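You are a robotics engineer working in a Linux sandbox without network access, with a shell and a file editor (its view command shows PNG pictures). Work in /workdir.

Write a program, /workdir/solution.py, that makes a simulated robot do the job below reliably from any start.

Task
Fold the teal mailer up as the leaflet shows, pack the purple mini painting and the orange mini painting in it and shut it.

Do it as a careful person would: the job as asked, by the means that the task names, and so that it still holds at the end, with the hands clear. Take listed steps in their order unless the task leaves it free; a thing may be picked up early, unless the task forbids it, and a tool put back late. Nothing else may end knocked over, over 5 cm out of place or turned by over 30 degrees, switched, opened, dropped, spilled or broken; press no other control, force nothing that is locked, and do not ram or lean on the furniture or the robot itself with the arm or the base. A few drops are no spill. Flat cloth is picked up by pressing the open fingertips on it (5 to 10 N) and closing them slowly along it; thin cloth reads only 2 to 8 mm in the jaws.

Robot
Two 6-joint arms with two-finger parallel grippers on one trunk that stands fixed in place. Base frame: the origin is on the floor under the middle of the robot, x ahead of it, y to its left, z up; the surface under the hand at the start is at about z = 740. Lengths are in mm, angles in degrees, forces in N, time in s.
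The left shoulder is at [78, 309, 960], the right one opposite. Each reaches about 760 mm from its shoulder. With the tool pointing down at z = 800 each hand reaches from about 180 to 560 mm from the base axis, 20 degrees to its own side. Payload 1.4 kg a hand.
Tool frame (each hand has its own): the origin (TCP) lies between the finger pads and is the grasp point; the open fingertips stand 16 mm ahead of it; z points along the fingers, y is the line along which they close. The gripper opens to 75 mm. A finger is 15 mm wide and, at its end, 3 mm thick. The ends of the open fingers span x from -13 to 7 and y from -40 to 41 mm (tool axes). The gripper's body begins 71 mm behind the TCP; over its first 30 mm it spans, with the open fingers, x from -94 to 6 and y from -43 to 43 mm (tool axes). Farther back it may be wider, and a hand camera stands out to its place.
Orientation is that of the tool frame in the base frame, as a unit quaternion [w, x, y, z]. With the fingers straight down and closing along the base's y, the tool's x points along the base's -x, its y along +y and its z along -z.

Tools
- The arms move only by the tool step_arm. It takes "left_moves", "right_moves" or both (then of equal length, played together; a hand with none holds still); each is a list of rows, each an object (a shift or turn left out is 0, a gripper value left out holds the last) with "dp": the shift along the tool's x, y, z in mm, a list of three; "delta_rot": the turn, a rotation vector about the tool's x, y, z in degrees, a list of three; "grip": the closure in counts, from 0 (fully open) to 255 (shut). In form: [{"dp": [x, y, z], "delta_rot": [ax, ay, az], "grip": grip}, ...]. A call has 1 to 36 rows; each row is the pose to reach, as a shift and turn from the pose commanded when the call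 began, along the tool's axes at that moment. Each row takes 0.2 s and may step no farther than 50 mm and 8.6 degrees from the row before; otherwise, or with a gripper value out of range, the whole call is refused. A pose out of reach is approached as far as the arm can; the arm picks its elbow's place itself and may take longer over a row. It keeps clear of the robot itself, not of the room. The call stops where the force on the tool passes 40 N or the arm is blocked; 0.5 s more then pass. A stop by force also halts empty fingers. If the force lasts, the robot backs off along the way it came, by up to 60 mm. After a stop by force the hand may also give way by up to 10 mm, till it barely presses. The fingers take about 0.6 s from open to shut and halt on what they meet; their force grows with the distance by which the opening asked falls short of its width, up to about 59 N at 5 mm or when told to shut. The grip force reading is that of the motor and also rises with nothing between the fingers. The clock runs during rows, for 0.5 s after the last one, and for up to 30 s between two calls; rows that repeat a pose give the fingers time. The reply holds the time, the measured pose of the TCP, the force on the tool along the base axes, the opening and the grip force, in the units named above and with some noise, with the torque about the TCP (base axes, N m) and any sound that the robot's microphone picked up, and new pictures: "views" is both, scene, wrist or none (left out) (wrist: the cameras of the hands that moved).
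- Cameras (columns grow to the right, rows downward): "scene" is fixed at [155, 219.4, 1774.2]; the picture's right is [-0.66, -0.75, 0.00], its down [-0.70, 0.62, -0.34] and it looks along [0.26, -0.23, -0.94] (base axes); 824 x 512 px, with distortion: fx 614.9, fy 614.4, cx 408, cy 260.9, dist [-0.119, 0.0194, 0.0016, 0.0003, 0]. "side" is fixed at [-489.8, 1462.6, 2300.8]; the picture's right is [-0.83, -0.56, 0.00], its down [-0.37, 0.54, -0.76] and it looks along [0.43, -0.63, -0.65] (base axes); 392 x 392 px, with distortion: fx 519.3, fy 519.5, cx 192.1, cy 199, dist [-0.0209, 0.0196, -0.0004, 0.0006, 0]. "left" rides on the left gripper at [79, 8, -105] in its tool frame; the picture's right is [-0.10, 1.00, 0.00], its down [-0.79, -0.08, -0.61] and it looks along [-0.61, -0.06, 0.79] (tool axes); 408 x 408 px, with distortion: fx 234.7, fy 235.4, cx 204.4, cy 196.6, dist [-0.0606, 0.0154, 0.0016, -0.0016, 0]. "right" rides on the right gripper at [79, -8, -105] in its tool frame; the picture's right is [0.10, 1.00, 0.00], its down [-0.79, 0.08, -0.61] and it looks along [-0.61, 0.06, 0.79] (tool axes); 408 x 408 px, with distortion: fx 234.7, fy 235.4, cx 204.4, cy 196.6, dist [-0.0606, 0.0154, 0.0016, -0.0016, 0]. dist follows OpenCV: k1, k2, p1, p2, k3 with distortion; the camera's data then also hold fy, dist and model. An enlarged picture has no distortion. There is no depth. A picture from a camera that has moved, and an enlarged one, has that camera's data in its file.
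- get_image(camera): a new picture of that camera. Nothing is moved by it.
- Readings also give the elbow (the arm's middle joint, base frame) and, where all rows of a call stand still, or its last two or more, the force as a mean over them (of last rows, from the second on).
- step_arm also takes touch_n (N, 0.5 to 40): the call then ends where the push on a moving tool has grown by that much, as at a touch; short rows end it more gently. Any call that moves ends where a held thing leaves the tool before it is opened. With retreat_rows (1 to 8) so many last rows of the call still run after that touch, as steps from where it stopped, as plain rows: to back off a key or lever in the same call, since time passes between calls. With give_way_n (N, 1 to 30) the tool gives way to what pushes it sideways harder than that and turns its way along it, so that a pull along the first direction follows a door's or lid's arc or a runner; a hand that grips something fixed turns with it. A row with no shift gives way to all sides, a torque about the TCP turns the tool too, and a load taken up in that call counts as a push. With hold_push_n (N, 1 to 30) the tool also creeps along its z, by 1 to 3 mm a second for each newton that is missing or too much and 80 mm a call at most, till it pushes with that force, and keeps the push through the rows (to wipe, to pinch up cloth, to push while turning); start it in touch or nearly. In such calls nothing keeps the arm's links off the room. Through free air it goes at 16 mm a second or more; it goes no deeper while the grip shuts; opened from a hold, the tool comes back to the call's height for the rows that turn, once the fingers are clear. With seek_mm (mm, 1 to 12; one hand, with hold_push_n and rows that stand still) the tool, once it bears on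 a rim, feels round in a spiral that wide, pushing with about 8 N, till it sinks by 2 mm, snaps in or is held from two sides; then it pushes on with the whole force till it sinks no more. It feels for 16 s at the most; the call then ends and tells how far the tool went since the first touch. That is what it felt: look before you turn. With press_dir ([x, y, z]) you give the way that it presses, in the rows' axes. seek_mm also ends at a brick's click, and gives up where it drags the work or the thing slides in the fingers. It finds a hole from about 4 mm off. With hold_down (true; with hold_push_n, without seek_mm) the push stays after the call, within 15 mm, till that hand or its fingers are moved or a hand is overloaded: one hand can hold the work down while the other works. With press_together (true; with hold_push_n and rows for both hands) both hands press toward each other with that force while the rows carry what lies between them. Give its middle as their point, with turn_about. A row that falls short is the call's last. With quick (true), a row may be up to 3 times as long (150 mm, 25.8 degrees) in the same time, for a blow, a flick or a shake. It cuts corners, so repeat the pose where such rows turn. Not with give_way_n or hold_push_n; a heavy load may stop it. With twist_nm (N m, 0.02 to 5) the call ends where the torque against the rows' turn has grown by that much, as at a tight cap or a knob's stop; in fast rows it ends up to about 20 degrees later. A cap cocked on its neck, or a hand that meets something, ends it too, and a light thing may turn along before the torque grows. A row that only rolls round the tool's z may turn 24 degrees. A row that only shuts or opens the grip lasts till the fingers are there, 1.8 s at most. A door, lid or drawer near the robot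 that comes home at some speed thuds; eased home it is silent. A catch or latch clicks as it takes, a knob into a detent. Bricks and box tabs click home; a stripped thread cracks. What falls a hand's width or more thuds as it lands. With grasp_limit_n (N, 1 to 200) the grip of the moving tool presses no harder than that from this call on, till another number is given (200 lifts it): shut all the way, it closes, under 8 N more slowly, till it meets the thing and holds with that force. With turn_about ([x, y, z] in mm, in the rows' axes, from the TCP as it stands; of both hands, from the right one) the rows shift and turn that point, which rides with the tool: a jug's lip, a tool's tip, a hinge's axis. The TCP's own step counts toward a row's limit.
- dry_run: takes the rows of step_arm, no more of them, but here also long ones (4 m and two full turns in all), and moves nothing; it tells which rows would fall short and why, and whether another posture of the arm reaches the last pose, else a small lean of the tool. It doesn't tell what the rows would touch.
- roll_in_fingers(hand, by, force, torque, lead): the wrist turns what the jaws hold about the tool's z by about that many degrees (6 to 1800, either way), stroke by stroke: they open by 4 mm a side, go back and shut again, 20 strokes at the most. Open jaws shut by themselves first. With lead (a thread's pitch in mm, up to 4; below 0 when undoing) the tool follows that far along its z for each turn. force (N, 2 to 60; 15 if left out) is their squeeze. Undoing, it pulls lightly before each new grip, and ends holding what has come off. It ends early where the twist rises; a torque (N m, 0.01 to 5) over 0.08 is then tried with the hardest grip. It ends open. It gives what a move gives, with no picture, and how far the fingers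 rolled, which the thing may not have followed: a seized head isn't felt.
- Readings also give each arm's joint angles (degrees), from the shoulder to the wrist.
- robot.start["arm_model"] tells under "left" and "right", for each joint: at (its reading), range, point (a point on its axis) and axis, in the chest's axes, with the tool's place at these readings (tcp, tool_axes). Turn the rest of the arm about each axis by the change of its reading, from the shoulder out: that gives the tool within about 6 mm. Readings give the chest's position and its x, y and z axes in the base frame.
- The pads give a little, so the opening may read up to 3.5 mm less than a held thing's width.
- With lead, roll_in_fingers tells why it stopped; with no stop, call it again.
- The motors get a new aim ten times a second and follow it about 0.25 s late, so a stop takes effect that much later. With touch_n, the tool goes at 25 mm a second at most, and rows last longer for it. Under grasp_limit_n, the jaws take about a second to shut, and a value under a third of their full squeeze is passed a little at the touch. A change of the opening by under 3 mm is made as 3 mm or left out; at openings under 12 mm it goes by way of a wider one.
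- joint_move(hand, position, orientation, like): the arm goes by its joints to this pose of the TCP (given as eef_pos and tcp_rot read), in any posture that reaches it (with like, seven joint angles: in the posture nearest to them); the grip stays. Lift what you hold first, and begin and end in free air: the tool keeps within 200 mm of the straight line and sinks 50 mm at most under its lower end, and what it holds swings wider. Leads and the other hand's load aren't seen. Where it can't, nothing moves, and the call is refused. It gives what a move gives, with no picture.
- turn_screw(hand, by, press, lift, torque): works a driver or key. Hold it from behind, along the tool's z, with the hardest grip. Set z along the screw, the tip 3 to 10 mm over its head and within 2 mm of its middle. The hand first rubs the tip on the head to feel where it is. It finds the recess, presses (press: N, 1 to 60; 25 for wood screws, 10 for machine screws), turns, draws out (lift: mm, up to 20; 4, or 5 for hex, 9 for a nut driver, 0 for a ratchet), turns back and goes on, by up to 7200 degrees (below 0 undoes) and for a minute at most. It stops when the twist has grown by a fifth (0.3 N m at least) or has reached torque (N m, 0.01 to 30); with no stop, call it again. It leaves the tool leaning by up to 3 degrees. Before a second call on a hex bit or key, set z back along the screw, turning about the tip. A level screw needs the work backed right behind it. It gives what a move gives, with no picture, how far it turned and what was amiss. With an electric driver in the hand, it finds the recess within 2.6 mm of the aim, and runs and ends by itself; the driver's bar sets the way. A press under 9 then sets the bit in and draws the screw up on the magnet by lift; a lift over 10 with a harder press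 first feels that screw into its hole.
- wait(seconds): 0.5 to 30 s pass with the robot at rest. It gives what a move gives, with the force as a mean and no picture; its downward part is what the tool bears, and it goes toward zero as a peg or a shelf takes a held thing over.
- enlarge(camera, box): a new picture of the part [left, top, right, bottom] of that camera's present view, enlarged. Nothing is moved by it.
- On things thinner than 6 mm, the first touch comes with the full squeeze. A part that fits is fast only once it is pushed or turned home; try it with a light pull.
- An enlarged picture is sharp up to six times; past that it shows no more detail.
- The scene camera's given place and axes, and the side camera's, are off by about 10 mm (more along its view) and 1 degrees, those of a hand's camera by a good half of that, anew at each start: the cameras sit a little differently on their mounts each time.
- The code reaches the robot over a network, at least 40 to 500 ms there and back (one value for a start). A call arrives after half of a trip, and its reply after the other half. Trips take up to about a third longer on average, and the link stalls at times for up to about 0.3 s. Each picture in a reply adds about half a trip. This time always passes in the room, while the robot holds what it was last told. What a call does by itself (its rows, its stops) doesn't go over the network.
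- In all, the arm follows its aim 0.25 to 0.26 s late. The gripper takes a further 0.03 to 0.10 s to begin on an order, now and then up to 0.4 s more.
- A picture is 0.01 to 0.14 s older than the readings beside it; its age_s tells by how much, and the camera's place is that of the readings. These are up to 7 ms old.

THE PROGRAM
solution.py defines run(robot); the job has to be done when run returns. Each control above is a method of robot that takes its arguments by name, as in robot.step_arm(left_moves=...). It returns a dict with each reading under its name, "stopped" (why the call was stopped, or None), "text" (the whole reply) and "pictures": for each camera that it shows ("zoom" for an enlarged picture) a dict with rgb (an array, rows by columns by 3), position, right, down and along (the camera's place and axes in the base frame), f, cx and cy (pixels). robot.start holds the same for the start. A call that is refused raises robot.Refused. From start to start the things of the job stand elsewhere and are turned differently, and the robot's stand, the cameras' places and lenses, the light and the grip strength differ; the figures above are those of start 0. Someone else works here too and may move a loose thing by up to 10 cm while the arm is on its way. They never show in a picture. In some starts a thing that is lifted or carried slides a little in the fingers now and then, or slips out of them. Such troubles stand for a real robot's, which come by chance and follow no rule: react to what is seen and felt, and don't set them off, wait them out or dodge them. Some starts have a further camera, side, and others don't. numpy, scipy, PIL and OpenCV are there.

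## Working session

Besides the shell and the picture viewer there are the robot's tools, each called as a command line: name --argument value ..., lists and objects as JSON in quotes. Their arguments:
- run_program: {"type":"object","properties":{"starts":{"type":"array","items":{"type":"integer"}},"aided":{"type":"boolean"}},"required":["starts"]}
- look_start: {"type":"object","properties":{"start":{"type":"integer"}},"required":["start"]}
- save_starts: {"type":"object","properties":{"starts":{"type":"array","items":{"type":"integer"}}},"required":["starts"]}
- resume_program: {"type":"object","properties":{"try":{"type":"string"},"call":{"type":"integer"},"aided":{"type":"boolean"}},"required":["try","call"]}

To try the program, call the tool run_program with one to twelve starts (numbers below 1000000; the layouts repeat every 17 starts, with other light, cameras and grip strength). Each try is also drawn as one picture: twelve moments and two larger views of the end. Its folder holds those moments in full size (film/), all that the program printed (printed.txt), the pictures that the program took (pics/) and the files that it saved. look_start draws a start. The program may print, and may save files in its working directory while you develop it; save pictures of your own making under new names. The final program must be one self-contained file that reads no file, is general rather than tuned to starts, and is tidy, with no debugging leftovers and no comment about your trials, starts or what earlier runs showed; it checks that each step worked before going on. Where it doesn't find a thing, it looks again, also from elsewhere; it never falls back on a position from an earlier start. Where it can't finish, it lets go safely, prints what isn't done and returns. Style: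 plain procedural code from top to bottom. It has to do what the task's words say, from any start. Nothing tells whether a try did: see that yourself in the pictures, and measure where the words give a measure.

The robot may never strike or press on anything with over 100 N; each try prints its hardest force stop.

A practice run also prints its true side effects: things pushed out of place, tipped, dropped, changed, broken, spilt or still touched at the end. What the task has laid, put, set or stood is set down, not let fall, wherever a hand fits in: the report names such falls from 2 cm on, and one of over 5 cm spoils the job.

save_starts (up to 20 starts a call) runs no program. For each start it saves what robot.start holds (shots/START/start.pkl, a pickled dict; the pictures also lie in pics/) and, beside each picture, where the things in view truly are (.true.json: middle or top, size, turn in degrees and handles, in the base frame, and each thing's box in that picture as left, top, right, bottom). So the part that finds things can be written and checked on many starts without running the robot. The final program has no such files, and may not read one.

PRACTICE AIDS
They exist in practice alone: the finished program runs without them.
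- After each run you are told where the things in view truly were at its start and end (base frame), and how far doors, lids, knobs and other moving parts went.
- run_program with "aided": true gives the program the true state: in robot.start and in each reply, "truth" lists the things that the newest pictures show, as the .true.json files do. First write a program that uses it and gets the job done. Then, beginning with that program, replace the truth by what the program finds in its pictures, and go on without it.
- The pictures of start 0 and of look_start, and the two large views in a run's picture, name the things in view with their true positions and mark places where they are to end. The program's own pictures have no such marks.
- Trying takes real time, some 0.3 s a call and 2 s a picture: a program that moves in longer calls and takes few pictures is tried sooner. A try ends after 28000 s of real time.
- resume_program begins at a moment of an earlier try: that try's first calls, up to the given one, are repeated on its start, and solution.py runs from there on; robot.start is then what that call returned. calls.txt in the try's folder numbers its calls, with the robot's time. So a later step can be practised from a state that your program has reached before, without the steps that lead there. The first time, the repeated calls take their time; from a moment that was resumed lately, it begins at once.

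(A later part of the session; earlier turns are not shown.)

```bash
cd /workdir/dev; cat src/10_head* src/20_arm* src/30_model*
```

```text
"""Fold the teal mailer, pack the two mini paintings and shut it.

Lengths are in mm, angles in degrees, forces in N. The mailer's frame has its
origin on the table under the middle of the base panel, X to the right wall,
Y to the lid and Z up.
"""
import itertools
import re

import cv2
import numpy as np
from scipy.optimize import least_squares
from scipy.spatial import cKDTree
from scipy.spatial.distance import cdist
from scipy.spatial.transform import Rotation

S = {}  # what is known about the arms and the things, filled in by run()
SIDE = {"left": 1, "right": -1}
OTHER = {"left": "right", "right": "left"}
TABLE = 740.0


class Trouble(Exception):
    """A step could not be done or did not have its effect."""


# ---------------------------------------------------------------- geometry

def vec(*values):
    return np.array(values, float)


UP = vec(0, 0, 1)


def unit(v):
    return np.asarray(v, float) / np.linalg.norm(v)


def sin(degrees):
    return np.sin(np.radians(degrees))


def cos(degrees):
    return np.cos(np.radians(degrees))


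def wrap(degrees):
    return (degrees + 180) % 360 - 180


def rot(vector):
    """Rotation matrix of a rotation vector in degrees."""
    return cv2.Rodrigues(np.radians(np.asarray(vector, float)))[0]


def rotvec(matrix):
    return np.degrees(Rotation.from_matrix(matrix).as_rotvec())


def tool_axes(z, y):
    """Orientation with the fingers along z that closes as nearly along y as it can."""
    z = unit(z)
    y = unit(y - z * (z @ y))
    return np.column_stack([np.cross(y, z), y, z])


def leaning(toward, degrees):
    """Direction of the fingers when the wrist leans that far toward a level direction."""
    return -UP * cos(degrees) - unit(toward) * sin(degrees)


DOWN = tool_axes(-UP, vec(0, 1, 0))

# ---------------------------------------------------------------- the arms

WRIST_TO_TCP = vec(44.05, 0, 166.25)
FLANGE = vec([0, 0, 1], [0, 1, 0], [-1, 0, 0])
TIP = vec(2, 0, 16)  # end of the shut fingers, in the tool frame
STIFFNESS = np.radians([80, 80, 80, 10, 10, 10])  # N m for each degree of lag
FRICTION = vec(.25, .85, .58, .52, .57, .38)  # lag at which a joint starts to move
FLEX = vec(.04, .04, .04, .4, .4, .4)  # degrees for each N m, unseen by the motors
PLAY = vec(.19, .05, .04, .07, .06, .06)
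SHUT, OPEN = 0.0, 75.0
GRIP = 20
FINGER_BALLS = vec((2, 1, 12, 6), (-5, 3, -2, 12), (-5, 5, -20, 13), (-28, 5, -22, 13), (-5, 10, -42, 14),
                   (-32, 10, -42, 15), (-58, 10, -45, 15), (-84, 10, -54, 14))
BODY_BALLS = vec(*[(x, y, -70, 19) for x in (-82, -57, -31, -6) for y in (-29, 0, 29)],
                 *[(-44, 0, z, 33) for z in (-105, -135, -165)], *[(x, 0, -119, 12) for x in (5, 28, 50)], (85, 0, -118, 26))


def arm_pose(hand, q):
    """TCP, orientation, and the joints' axes and places for six joint angles."""
    swing = rot([0, 0, q[0]])
    base = vec(60, 300 * SIDE[hand], 960)
    upper, fore, link = (swing @ rot([0, a, 0]) for a in np.cumsum(q[1:4]))
    shoulder = base + swing @ vec(20, 0, 0)
    elbow = shoulder + upper @ vec(0, 0, 264)
    pitch = elbow + fore @ vec(245, 0, 60)
    wrist = pitch + link @ vec(74.05, 0, 0)
    yawed = link @ rot([0, 0, q[4]])
    axes = yawed @ rot([q[5], 0, 0]) @ FLANGE
    joints = vec(UP, swing[:, 1], swing[:, 1], swing[:, 1], link[:, 2], yawed[:, 0])
    return wrist + axes @ WRIST_TO_TCP, axes, joints, vec(base, shoulder, elbow, pitch, wrist, wrist)


def arm_joints(hand, tcp, axes):
    """Joint angles for a pose, and how many degrees they stay within their ranges."""
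    wrist = tcp - axes @ WRIST_TO_TCP - vec(60, 300 * SIDE[hand], 960)
    swing = np.arctan2(wrist[1], wrist[0])
    m = rot([0, 0, -np.degrees(swing)]) @ axes @ FLANGE.T
    pitch = np.arctan2(-m[2, 0], m[0, 0])
    r = np.hypot(*wrist[:2]) - 20 - 74.05 * np.cos(pitch)
    z = wrist[2] + 74.05 * np.sin(pitch)
    upper, fore = 264.0, np.hypot(245, 60)
    spare = upper + fore - np.hypot(r, z)
    d = np.clip(np.hypot(r, z), 50, upper + fore - .01)
    shoulder = np.arctan2(r, z) - np.arccos((upper ** 2 + d * d - fore ** 2) / (2 * upper * d))
    elbow = np.pi - np.arccos((upper ** 2 + fore ** 2 - d * d) / (2 * upper * fore)) - np.arctan2(245, 60)
    q = np.degrees([swing, shoulder, elbow, pitch - shoulder - elbow,
                    np.arcsin(np.clip(m[1, 0], -1, 1)), np.arctan2(-m[1, 2], m[1, 1])])
    return q, min(88 - abs(q[3]), 88 - abs(q[4]), 118 - abs(q[5]), 85 - q[2], q[2] + 70, spare - 2)


def weight_torque(hand, q):
    _, axes, joints, at = arm_pose(hand, q)
    masses = [(1.4, (at[1] + at[2]) / 2, 2), (1.0, (at[2] + at[3]) / 2, 3), (.45, (at[3] + at[4]) / 2, 4),
              (.4, at[4] + axes @ vec(0, 0, 25), 5), (.7, at[4] + axes @ vec(2, 0, 85), 6)]
    torque = np.zeros(6)
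    for kg, centre, carried_by in masses:
        lever = (centre - at[:carried_by]) / 1000
        torque[:carried_by] += (joints[:carried_by] * np.cross(lever, -9.81 * kg * UP)).sum(1)
    return torque


def lever_arms(hand, q, tip):
    """Joint torques (rows) for unit forces (columns) at a point of the tool."""
    tcp, axes, joints, at = arm_pose(hand, q)
    return np.cross(joints, tcp + axes @ tip - at) / 1000


def give(hand, q, lead, load):
    """How far the links stand from the motors' readings, apart from the zero offsets."""
    return FLEX * (weight_torque(hand, q) - load) - PLAY * lead / FRICTION


def read_pose(hand):
    reply = S["reply"]
    w, x, y, z = reply[hand + "_tcp_rot"]
    return vec(*reply[hand + "_eef_pos"]), Rotation.from_quat([x, y, z, w]).as_matrix()


def read_joints(hand):
    """The links' angles as well as they are known, without the zero offsets."""
    arm = S[hand]
    q = arm_joints(hand, *read_pose(hand))[0]
    return q + give(hand, q, arm["lead"], lever_arms(hand, q, arm["tip"]) @ arm["push"])


def true_pose(hand):
    return arm_pose(hand, read_joints(hand) + S[hand]["zero"])[:2]


def true_tip(hand):
    tcp, axes = true_pose(hand)
    return tcp + axes @ S[hand]["tip"]


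def opening(hand):
    return S["reply"][hand + "_opening"]


def take_over(hand):
    """Start planning afresh from where the arm stands."""
    arm = S[hand]
    arm.update(command=read_pose(hand), lead=np.zeros(6), trim=np.zeros(6), push=np.zeros(3))
    arm["pose"] = true_pose(hand)


def way(point, axes, width=None, push=(0, 0, 0), tip=TIP):
    """A waypoint: where a point of the tool is to be, and the force that it is to exert."""
    return dict(point=vec(*point), axes=axes, width=width, push=vec(*push), tip=tip)


def raised(waypoint, height):
    """The waypoint higher up, without its push."""
    return dict(waypoint, point=waypoint["point"] + height * UP, push=np.zeros(3))


def beam_gap(hand, q, width):
    """How far the hand and its wrist stay from the beam that carries the arms."""
    tcp, axes, _, joints = arm_pose(hand, q)
    jaw = 22 + width / 2
    parts = vec((85, 0, -118), (-44, 0, -100), (-80, -30, -70), (-80, 30, -70), (0, jaw, -50), (0, -jaw, -50))
    beyond = np.vstack([joints[3:5], tcp + parts @ axes.T])[:, ::2] - (159, 852)
    distance = np.linalg.norm(np.maximum(beyond, 0), axis=1) + np.minimum(beyond.max(1), 0)
    return (distance - (49, 38, 23, 37, 30, 30, 24, 24)).min()


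def margin(hand, waypoint):
    """About how many degrees the command for a waypoint stays within what the arm may do."""
    q, spare = arm_joints(hand, waypoint["point"] - waypoint["axes"] @ waypoint["tip"], waypoint["axes"])
    if spare < 0:
        return spare
    q = q - S[hand]["zero"] + lever_arms(hand, q, waypoint["tip"]) @ waypoint["push"] * (1 / STIFFNESS + FLEX)
    width = OPEN if waypoint["width"] is None else waypoint["width"]
    return min(arm_joints(hand, *arm_pose(hand, q)[:2])[1], beam_gap(hand, q, width) / 3)


def motor_aim(hand, tcp, axes, push, tip):
    """Joint command that gets the tool to a true pose against friction, flex and a load."""
    arm = S[hand]
    q = arm_joints(hand, tcp, axes)[0]
    arm["lead"] = np.clip(arm["lead"] + 6 * (q - arm_joints(hand, *arm["pose"])[0]), -FRICTION, FRICTION)
    arm.update(pose=(tcp, axes), push=push, tip=tip)
    load = lever_arms(hand, q, tip) @ push
    return q - arm["zero"] - give(hand, q, arm["lead"], load) + arm["lead"] + arm["trim"] + load / STIFFNESS


def call(control, **arguments):
    """Use one of the robot's controls, keeping its readings and counting the clicks that it heard."""
    reply = S["reply"] = getattr(S["robot"], control)(**arguments)
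    S["clicks"] += "".join(re.findall("heard:.*", reply["text"])).count("click")
    return reply


def send(rows, **options):
    """Play lists of (joint command, opening), one for each hand that moves.

    Card that comes away from a finger pad ends a call early; the rest is then played on.
    """
    done, total = 0, len(next(iter(rows.values())))
    for _ in range(total // 30 + 8):
        steps = {}
        for hand, own in rows.items():
            start, start_axes = S[hand]["command"]
            poses = [arm_pose(hand, q)[:2] for q, _ in own[done:done + 33]]
            steps[hand] = vec(*[np.r_[start_axes.T @ (tcp - start), rotvec(start_axes.T @ axes)] for tcp, axes in poses])
            S[hand]["command"] = poses[-1]
        extra = int(max(max(np.linalg.norm(own[0, :3]) / 48, np.linalg.norm(own[0, 3:]) / 8.4) for own in steps.values()))
        moves = {}
        for hand, own in steps.items():
            eased = [own[0] * (k + 1) / (extra + 1) for k in range(extra)] + list(own)
            moves[hand + "_moves"] = [dict(dp=step[:3].tolist(), delta_rot=step[3:].tolist()) for step in eased]
            for row, (_, width) in zip(moves[hand + "_moves"][extra:], rows[hand][done:]):
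                if width is not None:
                    row["grip"] = int(np.clip(round(255 * (1 - width / OPEN)), 0, 255))
        reply = call("step_arm", **moves, **options)
        if reply["stopped"] and "left the tool" in reply["text"]:
            done = min(total - 1, done + max(0, int(re.search(r"in row (\d+)", reply["text"])[1]) - 1 - extra))
            for hand in rows:
                S[hand]["command"] = read_pose(hand)
        elif reply["stopped"] or "out of reach" in reply["text"]:
            for hand in SIDE if reply["stopped"] else rows:
                take_over(hand)
            raise Trouble("a move was cut short: %s" % (reply["stopped"] or "out of reach"))
        else:
            done += 33
            if done >= total:
                return
    raise Trouble("a move was cut short again and again")


def move(paths, step=22, turn=5, dwell=0, **options):
    """Take each hand in paths along straight lines through its waypoints, all in step."""
    for hand, path in paths.items():
        if min(arm_joints(hand, w["point"] - w["axes"] @ w["tip"], w["axes"])[1] for w in path) < 0:
            raise Trouble("the %s arm can't reach a waypoint" % hand)
    rows = {hand: [] for hand in paths}
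    for index in range(max(map(len, paths.values()))):
        legs, count = {}, 1
        for hand, path in paths.items():
            goal = path[min(index, len(path) - 1)]
            tcp, axes = S[hand]["pose"]
            point, push = tcp + axes @ goal["tip"], S[hand]["push"]
            shift, twist, more = goal["point"] - point, rotvec(axes.T @ goal["axes"]), goal["push"] - push
            legs[hand] = point, axes, push, shift, twist, more, goal
            count = max(count, np.linalg.norm(shift) / step, np.linalg.norm(twist) / turn, np.linalg.norm(more) / 1.5)
        for part in np.linspace(0, 1, int(np.ceil(count)) + 1)[1:]:
            for hand, (point, axes, push, shift, twist, more, goal) in legs.items():
                now = axes @ rot(twist * part)
                q = motor_aim(hand, point + shift * part - now @ goal["tip"], now, push + more * part, goal["tip"])
                rows[hand].append((q, goal["width"]))
    send({hand: own + own[-1:] * dwell for hand, own in rows.items()}, **options)


def settle(*hands):
    """Nudge free hands the rest of the way that joint friction kept them from."""
    for _ in range(3):
        rows = {}
        for hand in hands:
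            arm = S[hand]
            tcp, axes = arm["pose"]
            if np.linalg.norm(true_tip(hand) - tcp - axes @ arm["tip"]) < .9:
                continue
            error = arm_joints(hand, tcp, axes)[0] - read_joints(hand) - arm["zero"]
            lag = error + arm["lead"] + arm["trim"]
            sign = np.sign(error)
            lead = np.where(abs(error) > .07, sign * np.maximum(sign * lag, .75 * FRICTION), lag - error)
            arm["lead"] = np.clip(lead, -FRICTION, FRICTION)
            arm["trim"] = np.clip(lead - arm["lead"], -FRICTION, FRICTION)
            rows[hand] = [(motor_aim(hand, tcp, axes, arm["push"], arm["tip"]), None)]
        if not rows:
            return
        send(rows)


def here(hand, shift=(0, 0, 0), width=None, push=(0, 0, 0)):
    """The hand's present waypoint, shifted."""
    tcp, axes = S[hand]["pose"]
    tip = S[hand]["tip"]
    return way(tcp + axes @ tip + shift, axes, width, push, tip)


def eased(hand):
    """A waypoint where the hand has truly got to, with no push."""
    return dict(here(hand), point=true_tip(hand))


def open_up(hand, width):
    """Stop pushing, so that the hand stays where it is, and then open the jaws."""
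    move({hand: [eased(hand)]})
    move({hand: [here(hand, width=width)]}, dwell=2, grasp_limit_n=200)


def catch_up(points, share=(1, 1, 1), most=25):
    """Aim farther and farther beyond given points, till fingertips that are held back get there."""
    for _ in range(4):
        lags = {hand: (point - true_tip(hand)) * share for hand, point in points.items()}
        if max(map(np.linalg.norm, lags.values())) < 1.5:
            return
        paths = {hand: [here(hand, .8 * lag, push=S[hand]["push"])] for hand, lag in lags.items()}
        if max(np.linalg.norm(paths[hand][0]["point"] - point) for hand, point in points.items()) > most:
            return
        move(paths, step=4)


def swing_path(hand, start, goal):
    """Waypoints from start to goal by way of the joints, so that no joint passes its end, without dipping."""
    first, last = (arm_joints(hand, w["point"] - w["axes"] @ w["tip"], w["axes"])[0] for w in (start, goal))
    height = (start["point"] + start["axes"] @ (goal["tip"] - start["tip"]))[2]
    path = []
    for part in np.linspace(0, 1, 3 + int(np.abs(last - first).max() / 8))[1:]:
        tcp, axes = arm_pose(hand, first + (last - first) * part)[:2]
        point = tcp + axes @ goal["tip"]
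        point[2] = max(point[2], min(TABLE + 200, height + (goal["point"][2] - height) * part))
        path.append(dict(goal, point=point, axes=axes))
    return path


def hand_balls(hand, waypoint, width):
    """Centres and radii of balls that cover a hand and its forearm."""
    tcp = waypoint["point"] - waypoint["axes"] @ waypoint["tip"]
    _, _, spindles, joints = arm_pose(hand, arm_joints(hand, tcp, waypoint["axes"])[0])
    balls = np.vstack([(FINGER_BALLS + (0, width / 2, 0, 0)) * (1, side, 1, 1) for side in (1, -1)] + [BODY_BALLS])
    links = np.vstack([np.linspace(joints[4], joints[3], 3), np.linspace(joints[3], joints[2], 8), joints[4] + 64 * spindles[4]])
    return np.vstack([tcp + balls[:, :3] @ waypoint["axes"].T, links]), np.r_[balls[:, 3], np.full(len(links), 44)]


def arm_gap(own, other):
    """The room between two arms' balls, beyond the berth that the robot keeps."""
    return (cdist(own[0], other[0]) - 1.6 * (own[1][:, None] + other[1])).min()


def route(hand, start, goal):
    """The shortest of a few ways that keeps clear of the mailer, the table and the other arm, and what room it lacks."""
    card = cKDTree(mailer_points())
    other = hand_balls(OTHER[hand], here(OTHER[hand]), opening(OTHER[hand]))
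    widths = {opening(hand), opening(hand) if goal["width"] is None else goal["width"]}

    def room(waypoint):
        gaps = [(5 * margin(hand, waypoint) + 10, (card.query(centres)[0] - radii).min(), (centres[:, 2] - radii).min() - TABLE,
                 arm_gap((centres, radii), other))
                for centres, radii in (hand_balls(hand, waypoint, width) for width in widths)]
        return np.min(gaps, 0)

    def lack(path, needed):
        return max(0, (needed - vec(*map(room, path))).max())

    def detours(end, needed):
        """Straight ways out from one end, with their lengths and what room they lack."""
        shifts = [vec(-back, out * SIDE[hand], up) for up in (0, 40, 90, 140) for out in (0, 70, 140) for back in (0, 60)]
        for shift in shifts + [-distance * end["axes"][:, 2] for distance in (50, 100)]:
            steps = [dict(end, point=end["point"] + shift * part) for part in (.25, .5, .75, 1)]
            yield np.linalg.norm(shift), lack(steps, needed), steps[-1]

    first, last = (np.minimum(room(end) - 1, 15) for end in (start, goal))
    direct, best = swing_path(hand, start, goal), (np.inf, [])
    if not lack(direct, np.minimum(first, last)):
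        return 0, direct
    needed = np.r_[15, 15, 15, min(first[3], last[3])]
    pairs = itertools.product(detours(start, first), detours(goal, last))
    for (_, early, out), (_, late, back) in sorted(pairs, key=lambda p: p[0][0] + p[1][0] + 50 * (p[0][1] + p[1][1]))[:200]:
        swing = [out] + swing_path(hand, out, back)
        best = min(best, (max(early, late, lack(swing, needed)), swing + [goal]), key=lambda option: option[0])
        if best[0] <= 0:
            break
    return best


def parking(hand):
    return way((290, 35 + 295 * SIDE[hand], 960), rot(-25 * SIDE[hand] * UP) @ rot([0, -5, 0]) @ DOWN, OPEN)


def travel(hand, goal):
    """Take a hand through free air to a goal, by way of its parking place if need be."""
    lack, path = route(hand, here(hand), goal)
    if lack > 8:
        stop = dict(parking(hand), width=None)
        legs = route(hand, here(hand), stop), route(hand, stop, goal)
        print('  LACK', hand, round(lack), round(legs[0][0]), round(legs[1][0]), __import__('sys')._getframe(1).f_code.co_name)
        if max(legs[0][0], legs[1][0]) < lack - 3:
            path = legs[0][1] + legs[1][1]
    move({hand: path}, step=36, turn=7, grasp_limit_n=200)


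def park(*hands):
    """Take hands that are not there yet to their parking places, the one with the freer way first."""
    away = [hand for hand in hands if np.linalg.norm(here(hand)["point"] - parking(hand)["point"]) > 5 or opening(hand) < OPEN - 3]
    if len(away) > 1:
        away.sort(key=lambda hand: route(hand, here(hand), parking(hand))[0])
    for hand in away:
        travel(hand, parking(hand))


def backed(waypoint, distance):
    """The waypoint drawn back along the fingers, without its push."""
    return dict(waypoint, point=waypoint["point"] - distance * waypoint["axes"][:, 2], push=np.zeros(3))


def withdraw(hand):
    """Set down or let go of whatever the hand is at, and draw it back as far as the arm allows."""
    while hand == "right" and holds_painting() and TABLE + 5 < true_tip(hand)[2] < here(hand)["point"][2] + 8:
        move({hand: [here(hand, -4 * UP)]})
    open_up(hand, min(OPEN, opening(hand) + 20))
    ways = [backed(here(hand), 60), raised(backed(here(hand), 30), 40), raised(here(hand), 50), here(hand)]
    move({hand: [max(ways, key=lambda waypoint: min(margin(hand, waypoint), 2))]}, step=12)


def free_hands():
    """After a step has gone wrong, bring both hands to their parking places."""
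    for act in (withdraw, park, park):
        for hand in ("right", "left"):
            try:
                act(hand)
            except Trouble as trouble:
                print("while freeing the %s hand, %s" % (hand, trouble))
    for hand in SIDE:
        tcp, axes = S[hand]["command"]
        x, y, z, w = Rotation.from_matrix(axes).as_quat()
        call("joint_move", hand=hand, position=tcp.tolist(), orientation=[w, x, y, z])


# ---------------------------------------------------------------- the mailer's shape

def mirrored(half):
    """Outline from its right half."""
    return half + [(-x, y) for x, y in half[::-1] if x]


def make_panels():
    """For each panel: its parent, a point of its crease, the way it extends, and its flat outline."""
    panels = {
        "base": (None, (0, 0), (0, 0), mirrored([(88.2, -56.5), (88.2, 56.5)])),
        "front": ("base", (0, -56.5), (0, -1), mirrored(
            [(0, -108.5), (5.5, -109.9), (9.5, -113.9), (10.9, -119.3), (85.8, -119.3), (85.8, -56.5)])),
        "back": ("base", (0, 56.5), (0, 1), mirrored([(85.8, 56.5), (85.8, 119.4)])),
        "lid": ("back", (0, 119.4), (0, 1), mirrored([(77.8, 119.4), (77.8, 228.6)])),
        "flap": ("lid", (0, 228.6), (0, 1), mirrored(
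            [(72.5, 228.6), (72.5, 262), (70.8, 270.6), (66, 278), (58.9, 282.7), (50.2, 284.3)])),
    }
    ear = [(85, 59.8), (133.6, 59.8), (137.6, 63.8), (137.6, 101.4), (112.3, 115.4), (85, 117.2)]
    for hand in SIDE:
        s = -SIDE[hand]
        sided = {
            "front ear": ("front", 85, [(x, -y) for x, y in ear]),
            "back ear": ("back", 85, ear),
            "outer": ("base", 88.2, [(88.2, -57.9), (151.7, -57.9), (151.7, 57.9), (88.2, 57.9)]),
            "top": (hand + " outer", 151.2, [(151.7, -53.7), (158, -53.7), (158, 53.7), (151.7, 53.7)]),
            "inner": (hand + " top", 158, [(158, -53.7), (219.4, -50.8), (219.4, -40), (222.5, -38.3), (222.5, -20.3),
                                           (219.4, -18.5), (219.4, 18.5), (222.5, 20.3), (222.5, 38.3), (219.4, 40),
                                           (219.4, 50.8), (158, 53.7)]),
            "wing": ("lid", 77.3, [(77.8, 122.1), (85.9, 123.3), (95, 126.9), (104.1, 133.5), (113, 142.1),
                                   (122, 153.7), (130.9, 167.4), (130.9, 202.5), (77.8, 221.2)]),
        }
        for name, (parent, crease, outline) in sided.items():
            panels[hand + " " + name] = (parent, (s * crease, 0), (s, 0), [(s * x, y) for x, y in outline])
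    return panels


PANELS = make_panels()
HALF = 1.5  # half the card's thickness


def edge_samples(outline):
    """Points along an outline in the card's middle plane, and their outward normals."""
    corners = vec(*outline)
    following = np.roll(corners, -1, 0)
    sense = np.sign((corners[:, 0] * following[:, 1] - corners[:, 1] * following[:, 0]).sum())
    points, normals = [], []
    for a, b in zip(corners, following):
        length = np.linalg.norm(b - a)
        for along in np.linspace(2, length - 2, int(length / 4)) if length > 6 else []:
            points.append([*(a + (b - a) * along / length), HALF])
            normals.append(sense * vec(b[1] - a[1], a[0] - b[0], 0) / length)
    return vec(*points), vec(*normals)


EDGES = {name: edge_samples(panel[3]) for name, panel in PANELS.items()}


def panel_frames(place, folds):
    """Rotation and shift that take each panel from the flat blank to where it stands."""
    frames = {}
    for name, (parent, crease, outward, _) in PANELS.items():
        if parent is None:
            frames[name] = rot([0, 0, place[2]]), vec(place[0], place[1], TABLE)
            continue
        turn = rot(np.cross(vec(*outward, 0), UP) * folds.get(name, 0))
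        pivot = vec(*crease, HALF)
        axes, shift = frames[parent]
        frames[name] = axes @ turn, shift + axes @ (pivot - turn @ pivot)
    return frames


def fold(name):
    return S["folds"].get(name, 0)


def mailer_points():
    """Points all over the panels as they are known to stand."""
    clouds = [np.zeros((1, 3))]
    for name, (axes, shift) in panel_frames(S["place"], S["folds"]).items() if S["folds"] else ():
        rim = EDGES[name][0]
        clouds += [(rim + (rim.mean(0) - rim) * part) @ axes.T + shift for part in (0, .25, .5, .75)]
    return np.vstack(clouds)


def at(x, y, z):
    """A point of the mailer's frame in the base frame."""
    return vec(S["place"][0], S["place"][1], TABLE) + along(x, y, z)


def along(x, y, z):
    """A direction of the mailer's frame in the base frame."""
    return rot([0, 0, S["place"][2]]) @ vec(x, y, z)
```

```bash
cd /workdir/runs; ls | tail -20; sed 's/\[[0-9]*:F[^]]*\]/./g' 088_start26/log.txt | awk '/===== folding the left ears/{f=1} f' | cut -c1-220 | head -120
```

```text
083_start32
084_start19
084_start21
084_start22
084_start24
084_start25
084_start37
084_start44
084_start49
085_start37
086_start37
087_start37
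088_start26
088_start28
088_start29
088_start30
088_start36
088_start40
088_start41
088_start54
===== folding the left ears in real 1060 cpu 50 
  see [366.8  20.5 -90.2] {'front': 65, 'back': 60}
  T1079 seen box [367.0, 15.0, 742.0] -91.0 0 BW=60 FW=65 LBE=91 LFE=98 RBE=84 RFE=91
   t1107 r [ 89.6  45.1 116.8] e[ 0.5  0.  -1.7] o0.0/43.9
  T1107 held box [362.0, 13.0, 744.0] -91.0 3 BW=92 FW=92 LBE=90 LFE=98 RBE=84 RFE=91
  see [361.9  22.2 -90.7] {'front': 82, 'back': 80}
  T1126 seen box [362.0, 16.0, 741.0] -91.0 0 BW=80 FW=81 LBE=90 LFE=98 RBE=84 RFE=91
   t1150 l [-79.7  65.4 149.8] e[-0.9 -1.7 -5.1] o2.5/29.9
  T1150 tipped box [355.0, 19.0, 753.0] -91.0 7 BW=84 FW=81 LBE=90 LFE=98 LOW=6 RBE=84 RFE=91
..........   t1171 r [ 62.3 -14.1  88.3] e[ 4.2  0.9 -3.4] o57.8/0.0
  T1171 passed box [354.0, 18.0, 741.0] -92.0 0 BW=84 FW=80 LBE=90 LFE=98 LOW=6 RBE=106 RFE=100 RIW=11 ROW=92 RWTp=37
.........   t1185 r [ 68.9 -12.2  23. ] e[ 1.6 -2.1 -1.1] o25.5/0.9
  T1185 rolled box [354.0, 18.0, 741.0] -92.0 0 BW=87 FW=82 LBE=90 LFE=98 LOW=6 L=7 RBE=89 RFE=89 RIW=88 ROW=89 RWTp=80
   t1192 r [ 87.7 -10.6  21.2] e[ 2.7 -2.6  0.2] o9.0/28.2
  T1192 squeezed box [353.0, 14.0, 742.0] -91.0 0 BW=87 FW=83 LBE=90 LFE=98 LOW=6 L=6 RBE=90 RFE=90 RIW=108 ROW=90 RWTp=72
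   t1207 r [ 80.2 -21.3  70.3] e[-6.5  1.2  3.3] o0.0/44.0
  T1207 pressed box [352.0, 15.0, 741.0] -92.0 0 BW=88 FW=82 LBE=90 LFE=98 LOW=6 L=5 RBE=86 RFE=100 RIW=68 ROW=54 RWTp=49
  T1217 rest box [351.0, 17.0, 741.0] -90.0 0 BW=80 FW=81 LBE=90 LFE=98 LOW=6 RBE=84 RFE=91 RIW=63 ROW=50 RWTp=46
  see [352.2  24.7 -89.1] {'front': 82, 'back': 81}
  T1226 seen box [351.0, 17.0, 741.0] -90.0 0 BW=80 FW=81 LBE=90 LFE=98 LOW=6 RBE=84 RFE=91 RIW=63 ROW=50 RWTp=46
  see [367.   16.5 -90.1] {'front': 83, 'back': 78}
  T1245 seen box [366.0, 13.0, 741.0] -91.0 0 BW=78 FW=81 LBE=90 LFE=98 RBE=84 RFE=91 RIW=62 ROW=50 RWTp=46
   t1272 l [-80.   64.8 151.9] e[-1.2 -2.3 -3. ] o2.4/29.9
  T1272 tipped box [361.0, 17.0, 752.0] -91.0 7 BW=85 FW=81 LBE=90 LFE=98 LOW=7 RBE=84 RFE=91 RIW=62 ROW=50 RWTp=46
..........   t1293 r [ 62.  -17.1  86.3] e[ 3.9 -2.1 -5.3] o58.0/0.3
  T1293 passed box [361.0, 16.0, 742.0] -91.0 0 BW=84 FW=81 LBE=90 LFE=98 LOW=7 RBE=86 RFE=91 RIW=54 ROW=72 RWTp=46
........  >> stopped in row 1 (right hand): the held thing left the tool; the commanded pose is now the measured one
.  >> stopped in row 2 (right hand): the force on the tool passed its limit at 40 N (the readings are from after the stop); the commanded pose is now the measured one
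trying again, as a move was cut short: stopped in row 2 (right hand): the force on the tool passed its limit at 40 N (the readings are from after the stop); the commanded pose is now the measured one
  see [363.   22.9 -87.9] {'front': 83, 'back': 80}
  T1333 seen box [363.0, 19.0, 741.0] -88.0 0 BW=80 FW=81 LBE=90 LFE=98 RBE=84 RFE=86 RIW=64 ROW=51 RWTp=27
   t1358 l [-80.1  65.4 151.3] e[-1.3 -1.7 -3.7] o2.4/29.8
  T1358 tipped box [357.0, 22.0, 753.0] -88.0 7 BW=84 FW=81 LBE=90 LFE=98 LOW=7 RBE=84 RFE=86 RIW=64 ROW=51 RWTp=27
..........   t1380 r [ 61.8 -16.2  87.5] e[ 3.7 -1.2 -4.2] o58.0/0.0
  T1380 passed box [357.0, 21.0, 741.0] -88.0 0 BW=84 FW=80 LBE=90 LFE=98 LOW=7 RBE=87 RFE=86 RIW=63 ROW=75 RWTp=27
.........  >> stopped in row 2 (right hand): the held thing left the tool; the commanded pose is now the measured one
..   t1398 r [ 83.1 -15.3  15.9] e[15.9 -5.2 -8.3] o25.6/1.2
  T1398 rolled box [357.0, 13.0, 744.0] -88.0 1 BW=90 FW=83 LBE=90 LFE=98 LOW=7 RBE=90 RFE=90 RIW=120 ROW=90 RWTp=59
   t1404 r [ 88.1 -12.4  19.4] e[ 3.1 -4.4 -1.6] o8.9/20.6
  T1404 squeezed box [356.0, 14.0, 745.0] -89.0 1 BW=90 FW=82 LBE=90 LFE=98 LOW=7 RBE=90 RFE=90 RIW=119 ROW=90 RWTp=61
   t1419 r [ 87.6 -23.3  69.2] e[0.6 1.1 2.2] o0.0/43.7
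  T1419 pressed box [355.0, 17.0, 741.0] -88.0 0 BW=89 FW=82 LBE=90 LFE=98 LOW=7 RBE=87 RFE=89 RIW=83 ROW=56 RWTp=33
  T1430 rest box [359.0, 6.0, 741.0] -85.0 0 BW=80 FW=81 LBE=90 LFE=98 LOW=7 RBE=84 RFE=90 RIW=70 ROW=50 RWTp=26
  see [361.4   9.4 -84.1] {'front': 82, 'back': 81}
  T1439 seen box [359.0, 6.0, 741.0] -85.0 0 BW=80 FW=81 LBE=90 LFE=98 LOW=7 RBE=84 RFE=90 RIW=70 ROW=50 RWTp=26
  see [363.   30.8 -90.4] {'front': 82, 'back': 77}
  T1463 seen box [363.0, 23.0, 742.0] -91.0 0 BW=77 FW=81 LBE=90 LFE=98 RBE=84 RFE=90 RIW=69 ROW=50 RWTp=26
  >> left hand out of reach, approached as far as the arm can: row 17 (row 17: joint 4 at its end (1 is at the shoulder); short by 5.0 mm and 2.0 degrees)
trying again, as a move was cut short: out of reach
  >> the right forearm leant on something, up to 13 N
  >> the right forearm leant on something, up to 12 N
  >> the right forearm leant on something, up to 11 N
  >> the right forearm leant on something, up to 10 N
  >> the right forearm leant on something, up to 11 N
  see [363.1  26.6 -90.6] {'front': 83, 'back': 77}
  T1499 seen box [363.0, 23.0, 742.0] -91.0 0 BW=77 FW=81 LBE=90 LFE=98 RBE=84 RFE=90 RIW=69 ROW=50 RWTp=26
   t1523 l [-80.1  68.  151.9] e[-1.2  1.  -3. ] o2.4/30.4
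  T1523 tipped box [361.0, 26.0, 752.0] -91.0 7 BW=85 FW=81 LBE=90 LFE=98 LOW=6 RBE=84 RFE=90 RIW=69 ROW=50 RWTp=26
...........  >> right hand out of reach, approached as far as the arm can: row 2 (row 2: the arm would meet the robot's body; short by 3.0 mm and 1.0 degrees)
trying again, as a move was cut short: out of reach
  >> right hand out of reach, approached as far as the arm can: row 1 (row 1: the arm would meet the robot's body; short by 17.0 mm and 0.0 degrees)
while freeing the right hand, a move was cut short: out of reach
  see [362.1  27.6 -89.9] {'front': 83, 'back': 80}
  T1572 seen box [361.0, 24.0, 741.0] -91.0 0 BW=80 FW=81 LBE=90 LFE=97 RBE=82 RFE=84 RIW=57 ROW=40 RWTp=18
   t1597 l [-79.7  68.3 153.1] e[-0.9  1.2 -1.8] o2.3/34.1
  T1597 tipped box [359.0, 29.0, 752.0] -90.0 7 BW=84 FW=81 LBE=90 LFE=97 LOW=6 RBE=82 RFE=84 RIW=57 ROW=40 RWTp=18
............   t1621 r [ 55.2  -7.9 113.9] e[-2.9  7.1 22.2] o57.2/0.1
  T1621 passed box [359.0, 27.0, 741.0] -91.0 0 BW=85 FW=84 LBE=90 LFE=97 LOW=6 RBE=117 RFE=128 RIW=69 ROW=62 RWTp=48
...stopped, as a panel would not give way
not done: locking the right side; locking the left side; packing the purple painting; packing the orange painting; folding the wings and the flap in; shutting the lid
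```

```bash
cd /workdir/runs; for d in 08[0-8]_start*; do [ -f $d/log.txt ] && grep -q "squeezed" $d/log.txt && { echo "## $d"; sed 's/\[[0-9]*:F[^]]*\]//g' $d/log.txt | grep -B4 -A4 " squeezed " | grep -v "^--" | sed -E 's/box \[[^]]*\] [-0-9.]+ [0-9]+//; s/ (LBE|LFE|RBE|RFE|BW|FW|L)=[0-9]+//g' | grep -v "rest\|passed" | cut -c1-110 | tr -s ' ' | tr '\n' '|' | sed 's/| t[0-9]* \([rl]\) \[/|\1[/g' | fold -w 2000; echo; }; done | cut -c1-1200 | tail -40
```

```text
## 084_start19
 t982 r [ 67.7 -11. 23.9] e[ 0.4 -1. -0.2] o25.4/0.5| T982 rolled LOW=6 RIW=81 ROW=89 RWTp=85|r[ 84.8 -11. 22.2] e[-0.2 -3. 1.2] o9.0/23.8| T988 squeezed LOW=6 RIW=107 ROW=90 RWTp=73| >> heard: click, click|r[ 82.1 -23.3 66.8] e[-1.7 -0.2 -0.2] o0.0/40.9| T999 pressed LOW=6 RIW=94 ROW=90 RWTp=87|l[-62.2 -5. 27.4] e[5.1 5.1 3.2] o25.4/0.5| T1081 rolled LIW=60 LOW=90 LWTp=99 RIW=93 ROW=90 RWTp=86|l[-83.4 -4.5 25.9] e[1.6 3.5 4.9] o9.6/26.5| T1087 squeezed LIW=106 LOW=90 LWTp=75 RIW=93 ROW=90 RWTp=86| >> heard: click, click|l[-80.4 -12.6 68.6] e[2.1 4. 1.6] o0.0/37.6| T1096 pressed LIW=96 LOW=90 LWTp=84 RIW=93 ROW=90 RWTp=86|
## 084_start21
 t929 r [ 66.4 -10.3 24.6] e[-0.8 -0.3 0.5] o25.4/0.7| T929 rolled LOW=6 RIW=72 ROW=89 RWTp=92|r[ 85.2 -10.5 23.8] e[ 0.2 -2.5 2.8] o9.1/22.3| T934 squeezed LOW=6 RIW=106 ROW=90 RWTp=74| >> heard: click, click|r[ 84.2 -24.9 67.7] e[-0. -2.4 0.7] o0.0/43.1| T941 pressed LOW=6 RIW=99 ROW=90 RWTp=80|l[-63.6 -9.8 25.9] e[3.7 0.3 1.8] o25.4/0.9| T1012 rolled LIW=64 LOW=89 LWTp=98 RIW=99 ROW=90 RWTp=80|l[-83.5 -9.5 24.6] e[ 1.5 -1.5 3.6] o9.4/22.6| T1019 squeezed LIW=107 LOW=90 LWTp=73 RIW=99 ROW=90 RWTp=80| >> heard: click, click|l[-80. -21.8 68. ] e[ 2.5 -0.3 1. ] o0.0/41.5| T1028 pressed LIW=96 LOW=90 LWTp=84 RIW=99 ROW=90 RWTp=80|
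## 084_start22
 t1019 r [64.5 -9.6 25.3] e[-2.7 0.5 1.2] o25.6/1.3| T1019 rolled LOW=6 RIW=63 RLW=-6 ROW=89 RWTp=98|r[ 84.5 -10.4 24.1] e[-0.5 -2.4 3.1] o9.5/27.3| T1026 squeezed LOW=6 RIW=102 RLW=-6 ROW=90 RWTp=78| >> heard: click, click|r[ 83.8 -21.8 68.3] e[0.3 0.5 1.3] o0.0/40.0| T1036 pressed LOW=6 RIW=99 RLW=-6 ROW=90 RWTp=80|l[-64.7 -9.8 24.7] e[2.5 0.3 0.5] o25.3/1.0| T1120 rolled LIW=63 LOW=89 LWTp=98 RIW=99 RLW=-4 ROW=90 RWTp=80|l[-84.8 -9.6 23.4] e[ 0.2 -1.6 2.4] o9.3/24.3| T1127 squeezed LIW=106 LOW=90 LWTp=75 RIW=99 RLW=-4 ROW=90 RWTp=80| >> heard: click, click|l[-83.2 -22.2 68.5] e[ 0.6 -0.6 1.5] o0.0/36.5| T1137 pressed LIW=98 LOW=90 LWTp=81 RIW=99 RLW=-4 ROW=90 RWTp=80|
## 084_start25
 t978 r [66.2 -9.9 24.2] e[-1.1 0.2 0. ] o25.3/0.6| T978 rolled LOW=7 RIW=72 ROW=89 RWTp=91|r[83.9 -9.2 21.7] e[-1.1 -1.2 0.7] o9.1/27.2| T984 squeezed LOW=7 RIW=107 ROW=90 RWTp=73| >> heard: click, click|r[ 80. -22.3 68. ] e[-2.9 -1.1 1. ] o0.0/39.2| T994 pressed LOW=7 RIW=98 ROW=90 RWTp=81|l[-62.8 -9.6 26.7] e[4.5 0.5 2.6] o25.4/0.8| T1069 rolled LIW=63 LOW=89 LWTp=98 RIW=98 ROW=90 RWTp=81|l[-83.4 -9.3 25.4] e[ 1.6 -1.3 4.4] o9.3/24.6| T1075 squeezed LIW=106 LOW=90 LWTp=74 RIW=98 ROW=90 RWTp=81| >> heard: click, click|l[-80.3 -22.2 69.4] e[ 2.1 -0.9 2.4] o0.0/37.6| T1083 pressed LIW=97 LOW=90 LWTp=82 RIW=98 ROW=90 RWTp=81|
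## 084_start37
 t944 r [66.8 -9.9 24.3] e[-0.4 0.2 0.1] o25.2/0.5| T944 rolled LOW=6 RIW=70 ROW=89 RWTp=92|r[ 85.5 -10.4 23.5] e[ 0.5 -2.4 2.5] o9.2/24.0| T950 squeezed LOW=6 RIW=107 ROW=90 RWTp=73| >> heard: click, click|r[ 84.9 -20.9 67.8] e[0.4 1.5 0.8] o0.0/44.4| T958 pressed LOW=6 RIW=99 ROW=90 RWTp=80|l[-63.7 -9.9 26.1] e[3.6 0.2 1.9] o25.5/0.7| T1028 rolled LIW=64 LOW=89 LWTp=98 RIW=99 ROW=90 RWTp=80|l[-84. -9.4 24.3] e[ 1. -1.4 3.3] o9.5/23.1| T1034 squeezed LIW=106 LOW=90 LWTp=75 RIW=99 ROW=90 RWTp=80| >> heard: click, click|l[-83.2 -20.8 68.9] e[-0.2 0.6 1.9] o0.0/42.1| T1042 pressed LIW=99 LOW=90 LWTp=81 RIW=99 ROW=90 RWTp=80|
## 084_start44
 t1148 r [ 65.7 -11.2 25.1] e[-1.6 -1.1 0.9] o25.5/1.0| T1148 rolled LOW=5 RIW=72 RLW=-6 ROW=89 RWTp=92|r[ 84.8 -11.8 23.9] e[-0.2 -3.8 2.9] o9.0/27.4| T1154 squeezed LOW=5 RIW=106 RLW=-6 ROW=90 RWTp=74| >> heard: click, click|r[ 82. -22.1 70. ] e[-1.8 1.7 3. ] o0.0/41.5| T1165 pressed LOW=5 RIW=99 RLW=-6 ROW=90 RWTp=80|l[-65.1 -9.7 25.3] e[2.2 0.3 1.1] o25.5/0.7| T1251 rolled LIW=63 LOW=89 LWTp=98 RIW=99 RLW=-4 ROW=90 RWTp=80|l[-85.1 -9.8 24.3] e[-0.1 -1.8 3.3] o9.3/21.3| T1257 squeezed LIW=105 LOW=90 LWTp=75 RIW=99 RLW=-4 ROW=90 RWTp=81| >> heard: click, click|l[-81.8 -23.1 69.1] e[ 2.3 -1.3 2.1] o0.0/38.8| T1268 pressed LIW=97 LOW=90 LWTp=82 RIW=99 RLW=-4 ROW=90 RWTp=81|
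## 084_start49
 t990 r [ 66.1 -10.6 24.7] e[-1.1 -0.5 0.5] o25.2/1.4| T990 rolled LOW=6 RIW=64 RLW=-6 ROW=89 RWTp=98|r[ 86.2 -11.3 23.7] e[ 1.2 -3.3 2.7] o9.2/24.2| T996 squeezed LOW=6 RIW=106 RLW=-6 ROW=90 RWTp=74| >> heard: click, click|r[ 83.2 -23.8 68.9] e[-2. -0.5 1.9] o0.0/44.0| T1005 pressed LOW=6 RIW=96 RLW=-6 ROW=90 RWTp=84|l[-62.7 -9.2 25.7] e[4.6 0.9 1.5] o25.5/1.6| T1077 rolled LIW=60 LOW=90 LWTp=99 RIW=96 ROW=90 RWTp=84|l[-84.4 -8.8 25.1] e[ 0.6 -0.8 4.1] o9.2/21.3| T1084 squeezed LIW=108 LOW=90 LWTp=72 RIW=96 ROW=90 RWTp=84| >> heard: click, click|l[-80.1 -19.9 69.3] e[3.3 1. 2.3] o0.0/41.7| T1093 pressed LIW=96 LOW=90 LWTp=83 RIW=96 ROW=90 RWTp=84|
## 088_start26
 t1185 r [ 68.9 -12.2 23. ] e[ 1.6 -2.1 -1.1] o25.5/0.9| T1185 rolled LOW=6 RIW=88 ROW=89 RWTp=80|r[ 87.7 -10.6 21.2] e[ 2.7 -2.6 0.2] o9.0/28.2| T1192 squeezed LOW=6 RIW=108 ROW=90 RWTp=72|r[ 80.2 -21.3 70.3] e[-6.5 1.2 3.3] o0.0/44.0| T1207 pressed LOW=6 RIW=68 ROW=54 RWTp=49| see [352.2 24.7 -89.1] {'front': 82, 'back': 81}| >> stopped in row 2 (right hand): the held thing left the tool; the commanded pose is now the measured one|r[ 83.1 -15.3 15.9] e[15.9 -5.2 -8.3] o25.6/1.2| T1398 rolled LOW=7 RIW=120 ROW=90 RWTp=59|r[ 88.1 -12.4 19.4] e[ 3.1 -4.4 -1.6] o8.9/20.6| T1404 squeezed LOW=7 RIW=119 ROW=90 RWTp=61|r[ 87.6 -23.3 69.2] e[0.6 1.1 2.2] o0.0/43.7| T1419 pressed LOW=7 RIW=83 ROW=56 RWTp=33| see [361.4 9.4 -84.1] {'front': 82, 'back': 81}|
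## 088_start28
 t903 r [ 65. -11.2 25.9] e[-2.2 -1.1 1.7] o25.5/1.0| T903 rolled LOW=6 RIW=71 ROW=89 RWTp=92|r[ 84. -11.9 24.8] e[-1. -3.9 3.8] o9.2/26.3| T908 squeezed LOW=6 RIW=107 ROW=90 RWTp=73| >> heard: click, click|r[ 83.2 -23.5 71.2] e[0.2 0.4 4.2] o0.0/38.9| T918 pressed LOW=6 RIW=99 ROW=90 RWTp=80|l[-64.7 -10. 24.9] e[2.5 0. 0.7] o25.5/1.0| T986 rolled LIW=63 LOW=89 LWTp=98 RIW=99 ROW=90 RWTp=80|l[-84.8 -10.9 24.1] e[ 0.2 -2.9 3.1] o9.2/26.2| T992 squeezed LIW=105 LOW=90 LWTp=75 RIW=99 ROW=90 RWTp=80| >> heard: click, click|l[-85.3 -24.7 68.7] e[-1.5 -1.8 1.7] o0.0/37.5| T1001 pressed LIW=99 LOW=90 LWTp=81 RIW=99 ROW=90 RWTp=80|
## 088_start29
 t1090 r [ 66.5 -11.1 24.3] e[-0.7 -1. 0.1] o25.3/0.7| T1090 rolled LOW=7 RIW=68 RLW=-6 ROW=89 RWTp=94|r[ 86.6 -11.6 23.7] e[ 1.6 -3.6 2.7] o9.1/26.7| T1096 squeezed LOW=7 RIW=106 RLW=-6 ROW=90 RWTp=75| >> heard: click, click|r[ 83.3 -25.2 69.2] e[-2.3 -1.6 2.2] o0.0/40.8| T1107 pressed LOW=7 RIW=98 RLW=-6 ROW=90 RWTp=81|l[-63.4 -9.7 26.4] e[3.8 0.3 2.2] o25.5/1.1| T1189 rolled LIW=63 LOW=89 LWTp=98 RIW=98 RLW=-4 ROW=90 RWTp=81|l[-83.8 -10.4 24.7] e[ 1.2 -2.4 3.7] o9.2/24.9| T1195 squeezed LIW=102 LOW=90 LWTp=78 RIW=98 RLW=-4 ROW=90 RWTp=81| >> heard: click, click|l[-82.6 -23. 70.8] e[ 0.2 -0.5 3.8] o0.0/38.8| T1203 pressed LIW=98 LOW=90 LWTp=81 RIW=98 RLW=-4 ROW=90 RWTp=81|
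## 088_start30
 t1003 r [65.2 -9.6 24.3] e[-2.1 0.5 0.1] o25.2/1.1| T1003 rolled LOW=7 RIW=72 ROW=89 RWTp=92|r[84. -9.7 23.4] e[-1. -1.7 2.4] o9.0/25.4| T1008 squeezed LOW=7 RIW=106 ROW=90 RWTp=74| >> heard: click, click|r[ 82.4 -22.7 67.4] e[-0.6 -1. 0.4] o0.0/39.3| T1018 pressed LOW=7 RIW=99 ROW=90 RWTp=80|l[-62.4 -4.4 27.5] e[4.9 5.7 3.3] o25.5/1.3| T1109 rolled LIW=60 LOW=90 LWTp=99 RIW=99 ROW=90 RWTp=80|l[-79.9 -5.2 26.7] e[5.1 2.8 5.7] o14.5/25.3|l[-83.1 -3.9 26. ] e[1.9 4.1 5. ] o9.3/29.9| T1120 squeezed LIW=103 LOW=90 LWTp=77 RIW=99 ROW=90 RWTp=80| >> heard: click, click|l[-79.8 -11.6 69.5] e[2.3 4.4 2.5] o0.0/38.1| T1129 pressed LIW=99 LOW=90 LWTp=80 RIW=99 ROW=90 RWTp=80|
## 088_start36
 t1170 r [66.8 -9.7 24.6] e[-0.5 0.4 0.4] o25.4/0.2| T1170 rolled LOW=6 RIW=70 ROW=89 RWTp=93|r[ 85.8 -10.4 23.9] e[ 0.8 -2.4 2.9] o9.2/28.9| T1176 squeezed LOW=6 RIW=106 ROW=90 RWTp=74| >> heard: click, click|r[ 81.4 -22.5 68.2] e[-3.4 -0.1 1.2] o0.0/41.1| T1186 pressed LOW=6 RIW=99 ROW=90 RWTp=80|l[-63.7 -9.5 26.6] e[3.5 0.6 2.4] o25.4/1.2| T1268 rolled LIW=63 LOW=89 LWTp=98 RIW=99 ROW=90 RWTp=80|l[-83.2 -9.8 25.3] e[ 1.8 -1.8 4.3] o9.2/26.7| T1274 squeezed LIW=103 LOW=90 LWTp=77 RIW=99 ROW=90 RWTp=80| >> heard: click, click|l[-80.2 -18.1 70. ] e[1.9 3.7 3. ] o0.0/40.2| T1286 pressed LIW=96 LOW=90 LWTp=84 RIW=99 ROW=90 RWTp=80|
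## 088_start40
 t1300 r [62.9 -3.3 27.6] e[-4.4 6.7 3.4] o24.6/2.9| T1300 rolled LOW=5 RIW=60 RLW=-9 ROW=90 RWTp=99|r[85.1 -2.6 26.4] e[0.1 5.4 5.4] o9.4/23.0| T1307 squeezed LOW=5 RIW=110 RLW=-9 ROW=90 RWTp=70|r[ 73.7 -28.3 39. ] e[-10.4 -13.7 -28. ] o0.0/35.1| T1322 pressed LOW=5 RIW=109 RLW=-9 ROW=90 RWTp=70| see [ 365.3 22.1 -271. ] {'front': 68, 'back': 93}|
## 088_start41
 t1222 r [ 65.9 -11.4 24.9] e[-1.4 -1.3 0.7] o25.6/0.7| T1222 rolled LOW=5 RIW=69 ROW=89 RWTp=94|r[ 85.4 -10.3 23.6] e[ 0.4 -2.3 2.6] o9.2/24.7| T1229 squeezed LOW=5 RIW=106 ROW=90 RWTp=74| >> heard: click, click|r[ 82.7 -21.3 68.2] e[-1.8 0.9 1.2] o0.0/44.2| T1239 pressed LOW=5 RIW=99 ROW=90 RWTp=80|l[-63.2 -8.9 25.6] e[4.1 1.2 1.4] o25.4/0.9| T1323 rolled LIW=63 LOW=89 LWTp=98 RIW=99 ROW=90 RWTp=80|l[-83.3 -8.8 23.9] e[ 1.7 -0.8 2.9] o9.2/24.1| T1329 squeezed LIW=105 LOW=90 LWTp=75 RIW=99 ROW=90 RWTp=80| >> heard: click, click|l[-81.5 -21. 69.9] e[ 0.8 -0.2 2.9] o0.0/42.8| T1341 pressed LIW=95 LOW=90 LWTp=85 RIW=99 ROW=90 RWTp=80|
## 088_start54
 t1034 r [ 64.2 -10.1 25.1] e[-3. 0. 1.] o25.4/1.2| T1034 rolled LOW=6 RIW=69 ROW=89 RWTp=93|r[ 83.4 -10.7 24.2] e[-1.6 -2.7 3.2] o9.2/22.6| T1040 squeezed LOW=6 RIW=105 ROW=90 RWTp=75| >> heard: click, click|r[ 81.3 -23.4 68. ] e[-1.1 -0.7 1. ] o0.0/44.1| T1049 pressed LOW=6 RIW=99 ROW=90 RWTp=80|l[-64.5 -9.8 24.4] e[2.8 0.3 0.3] o25.4/1.6| T1119 rolled LIW=63 LOW=89 LWTp=98 RIW=99 ROW=90 RWTp=80|l[-84.6 -9.7 23.4] e[ 0.4 -1.7 2.4] o9.2/23.6| T1124 squeezed LIW=107 LOW=90 LWTp=73 RIW=99 ROW=90 RWTp=80| >> heard: click, click|l[-83.8 -23.6 68.2] e[-0.2 -1.9 1.2] o0.0/44.3| T1134 pressed LIW=98 LOW=90 LWTp=81 RIW=99 ROW=90 RWTp=80|
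```

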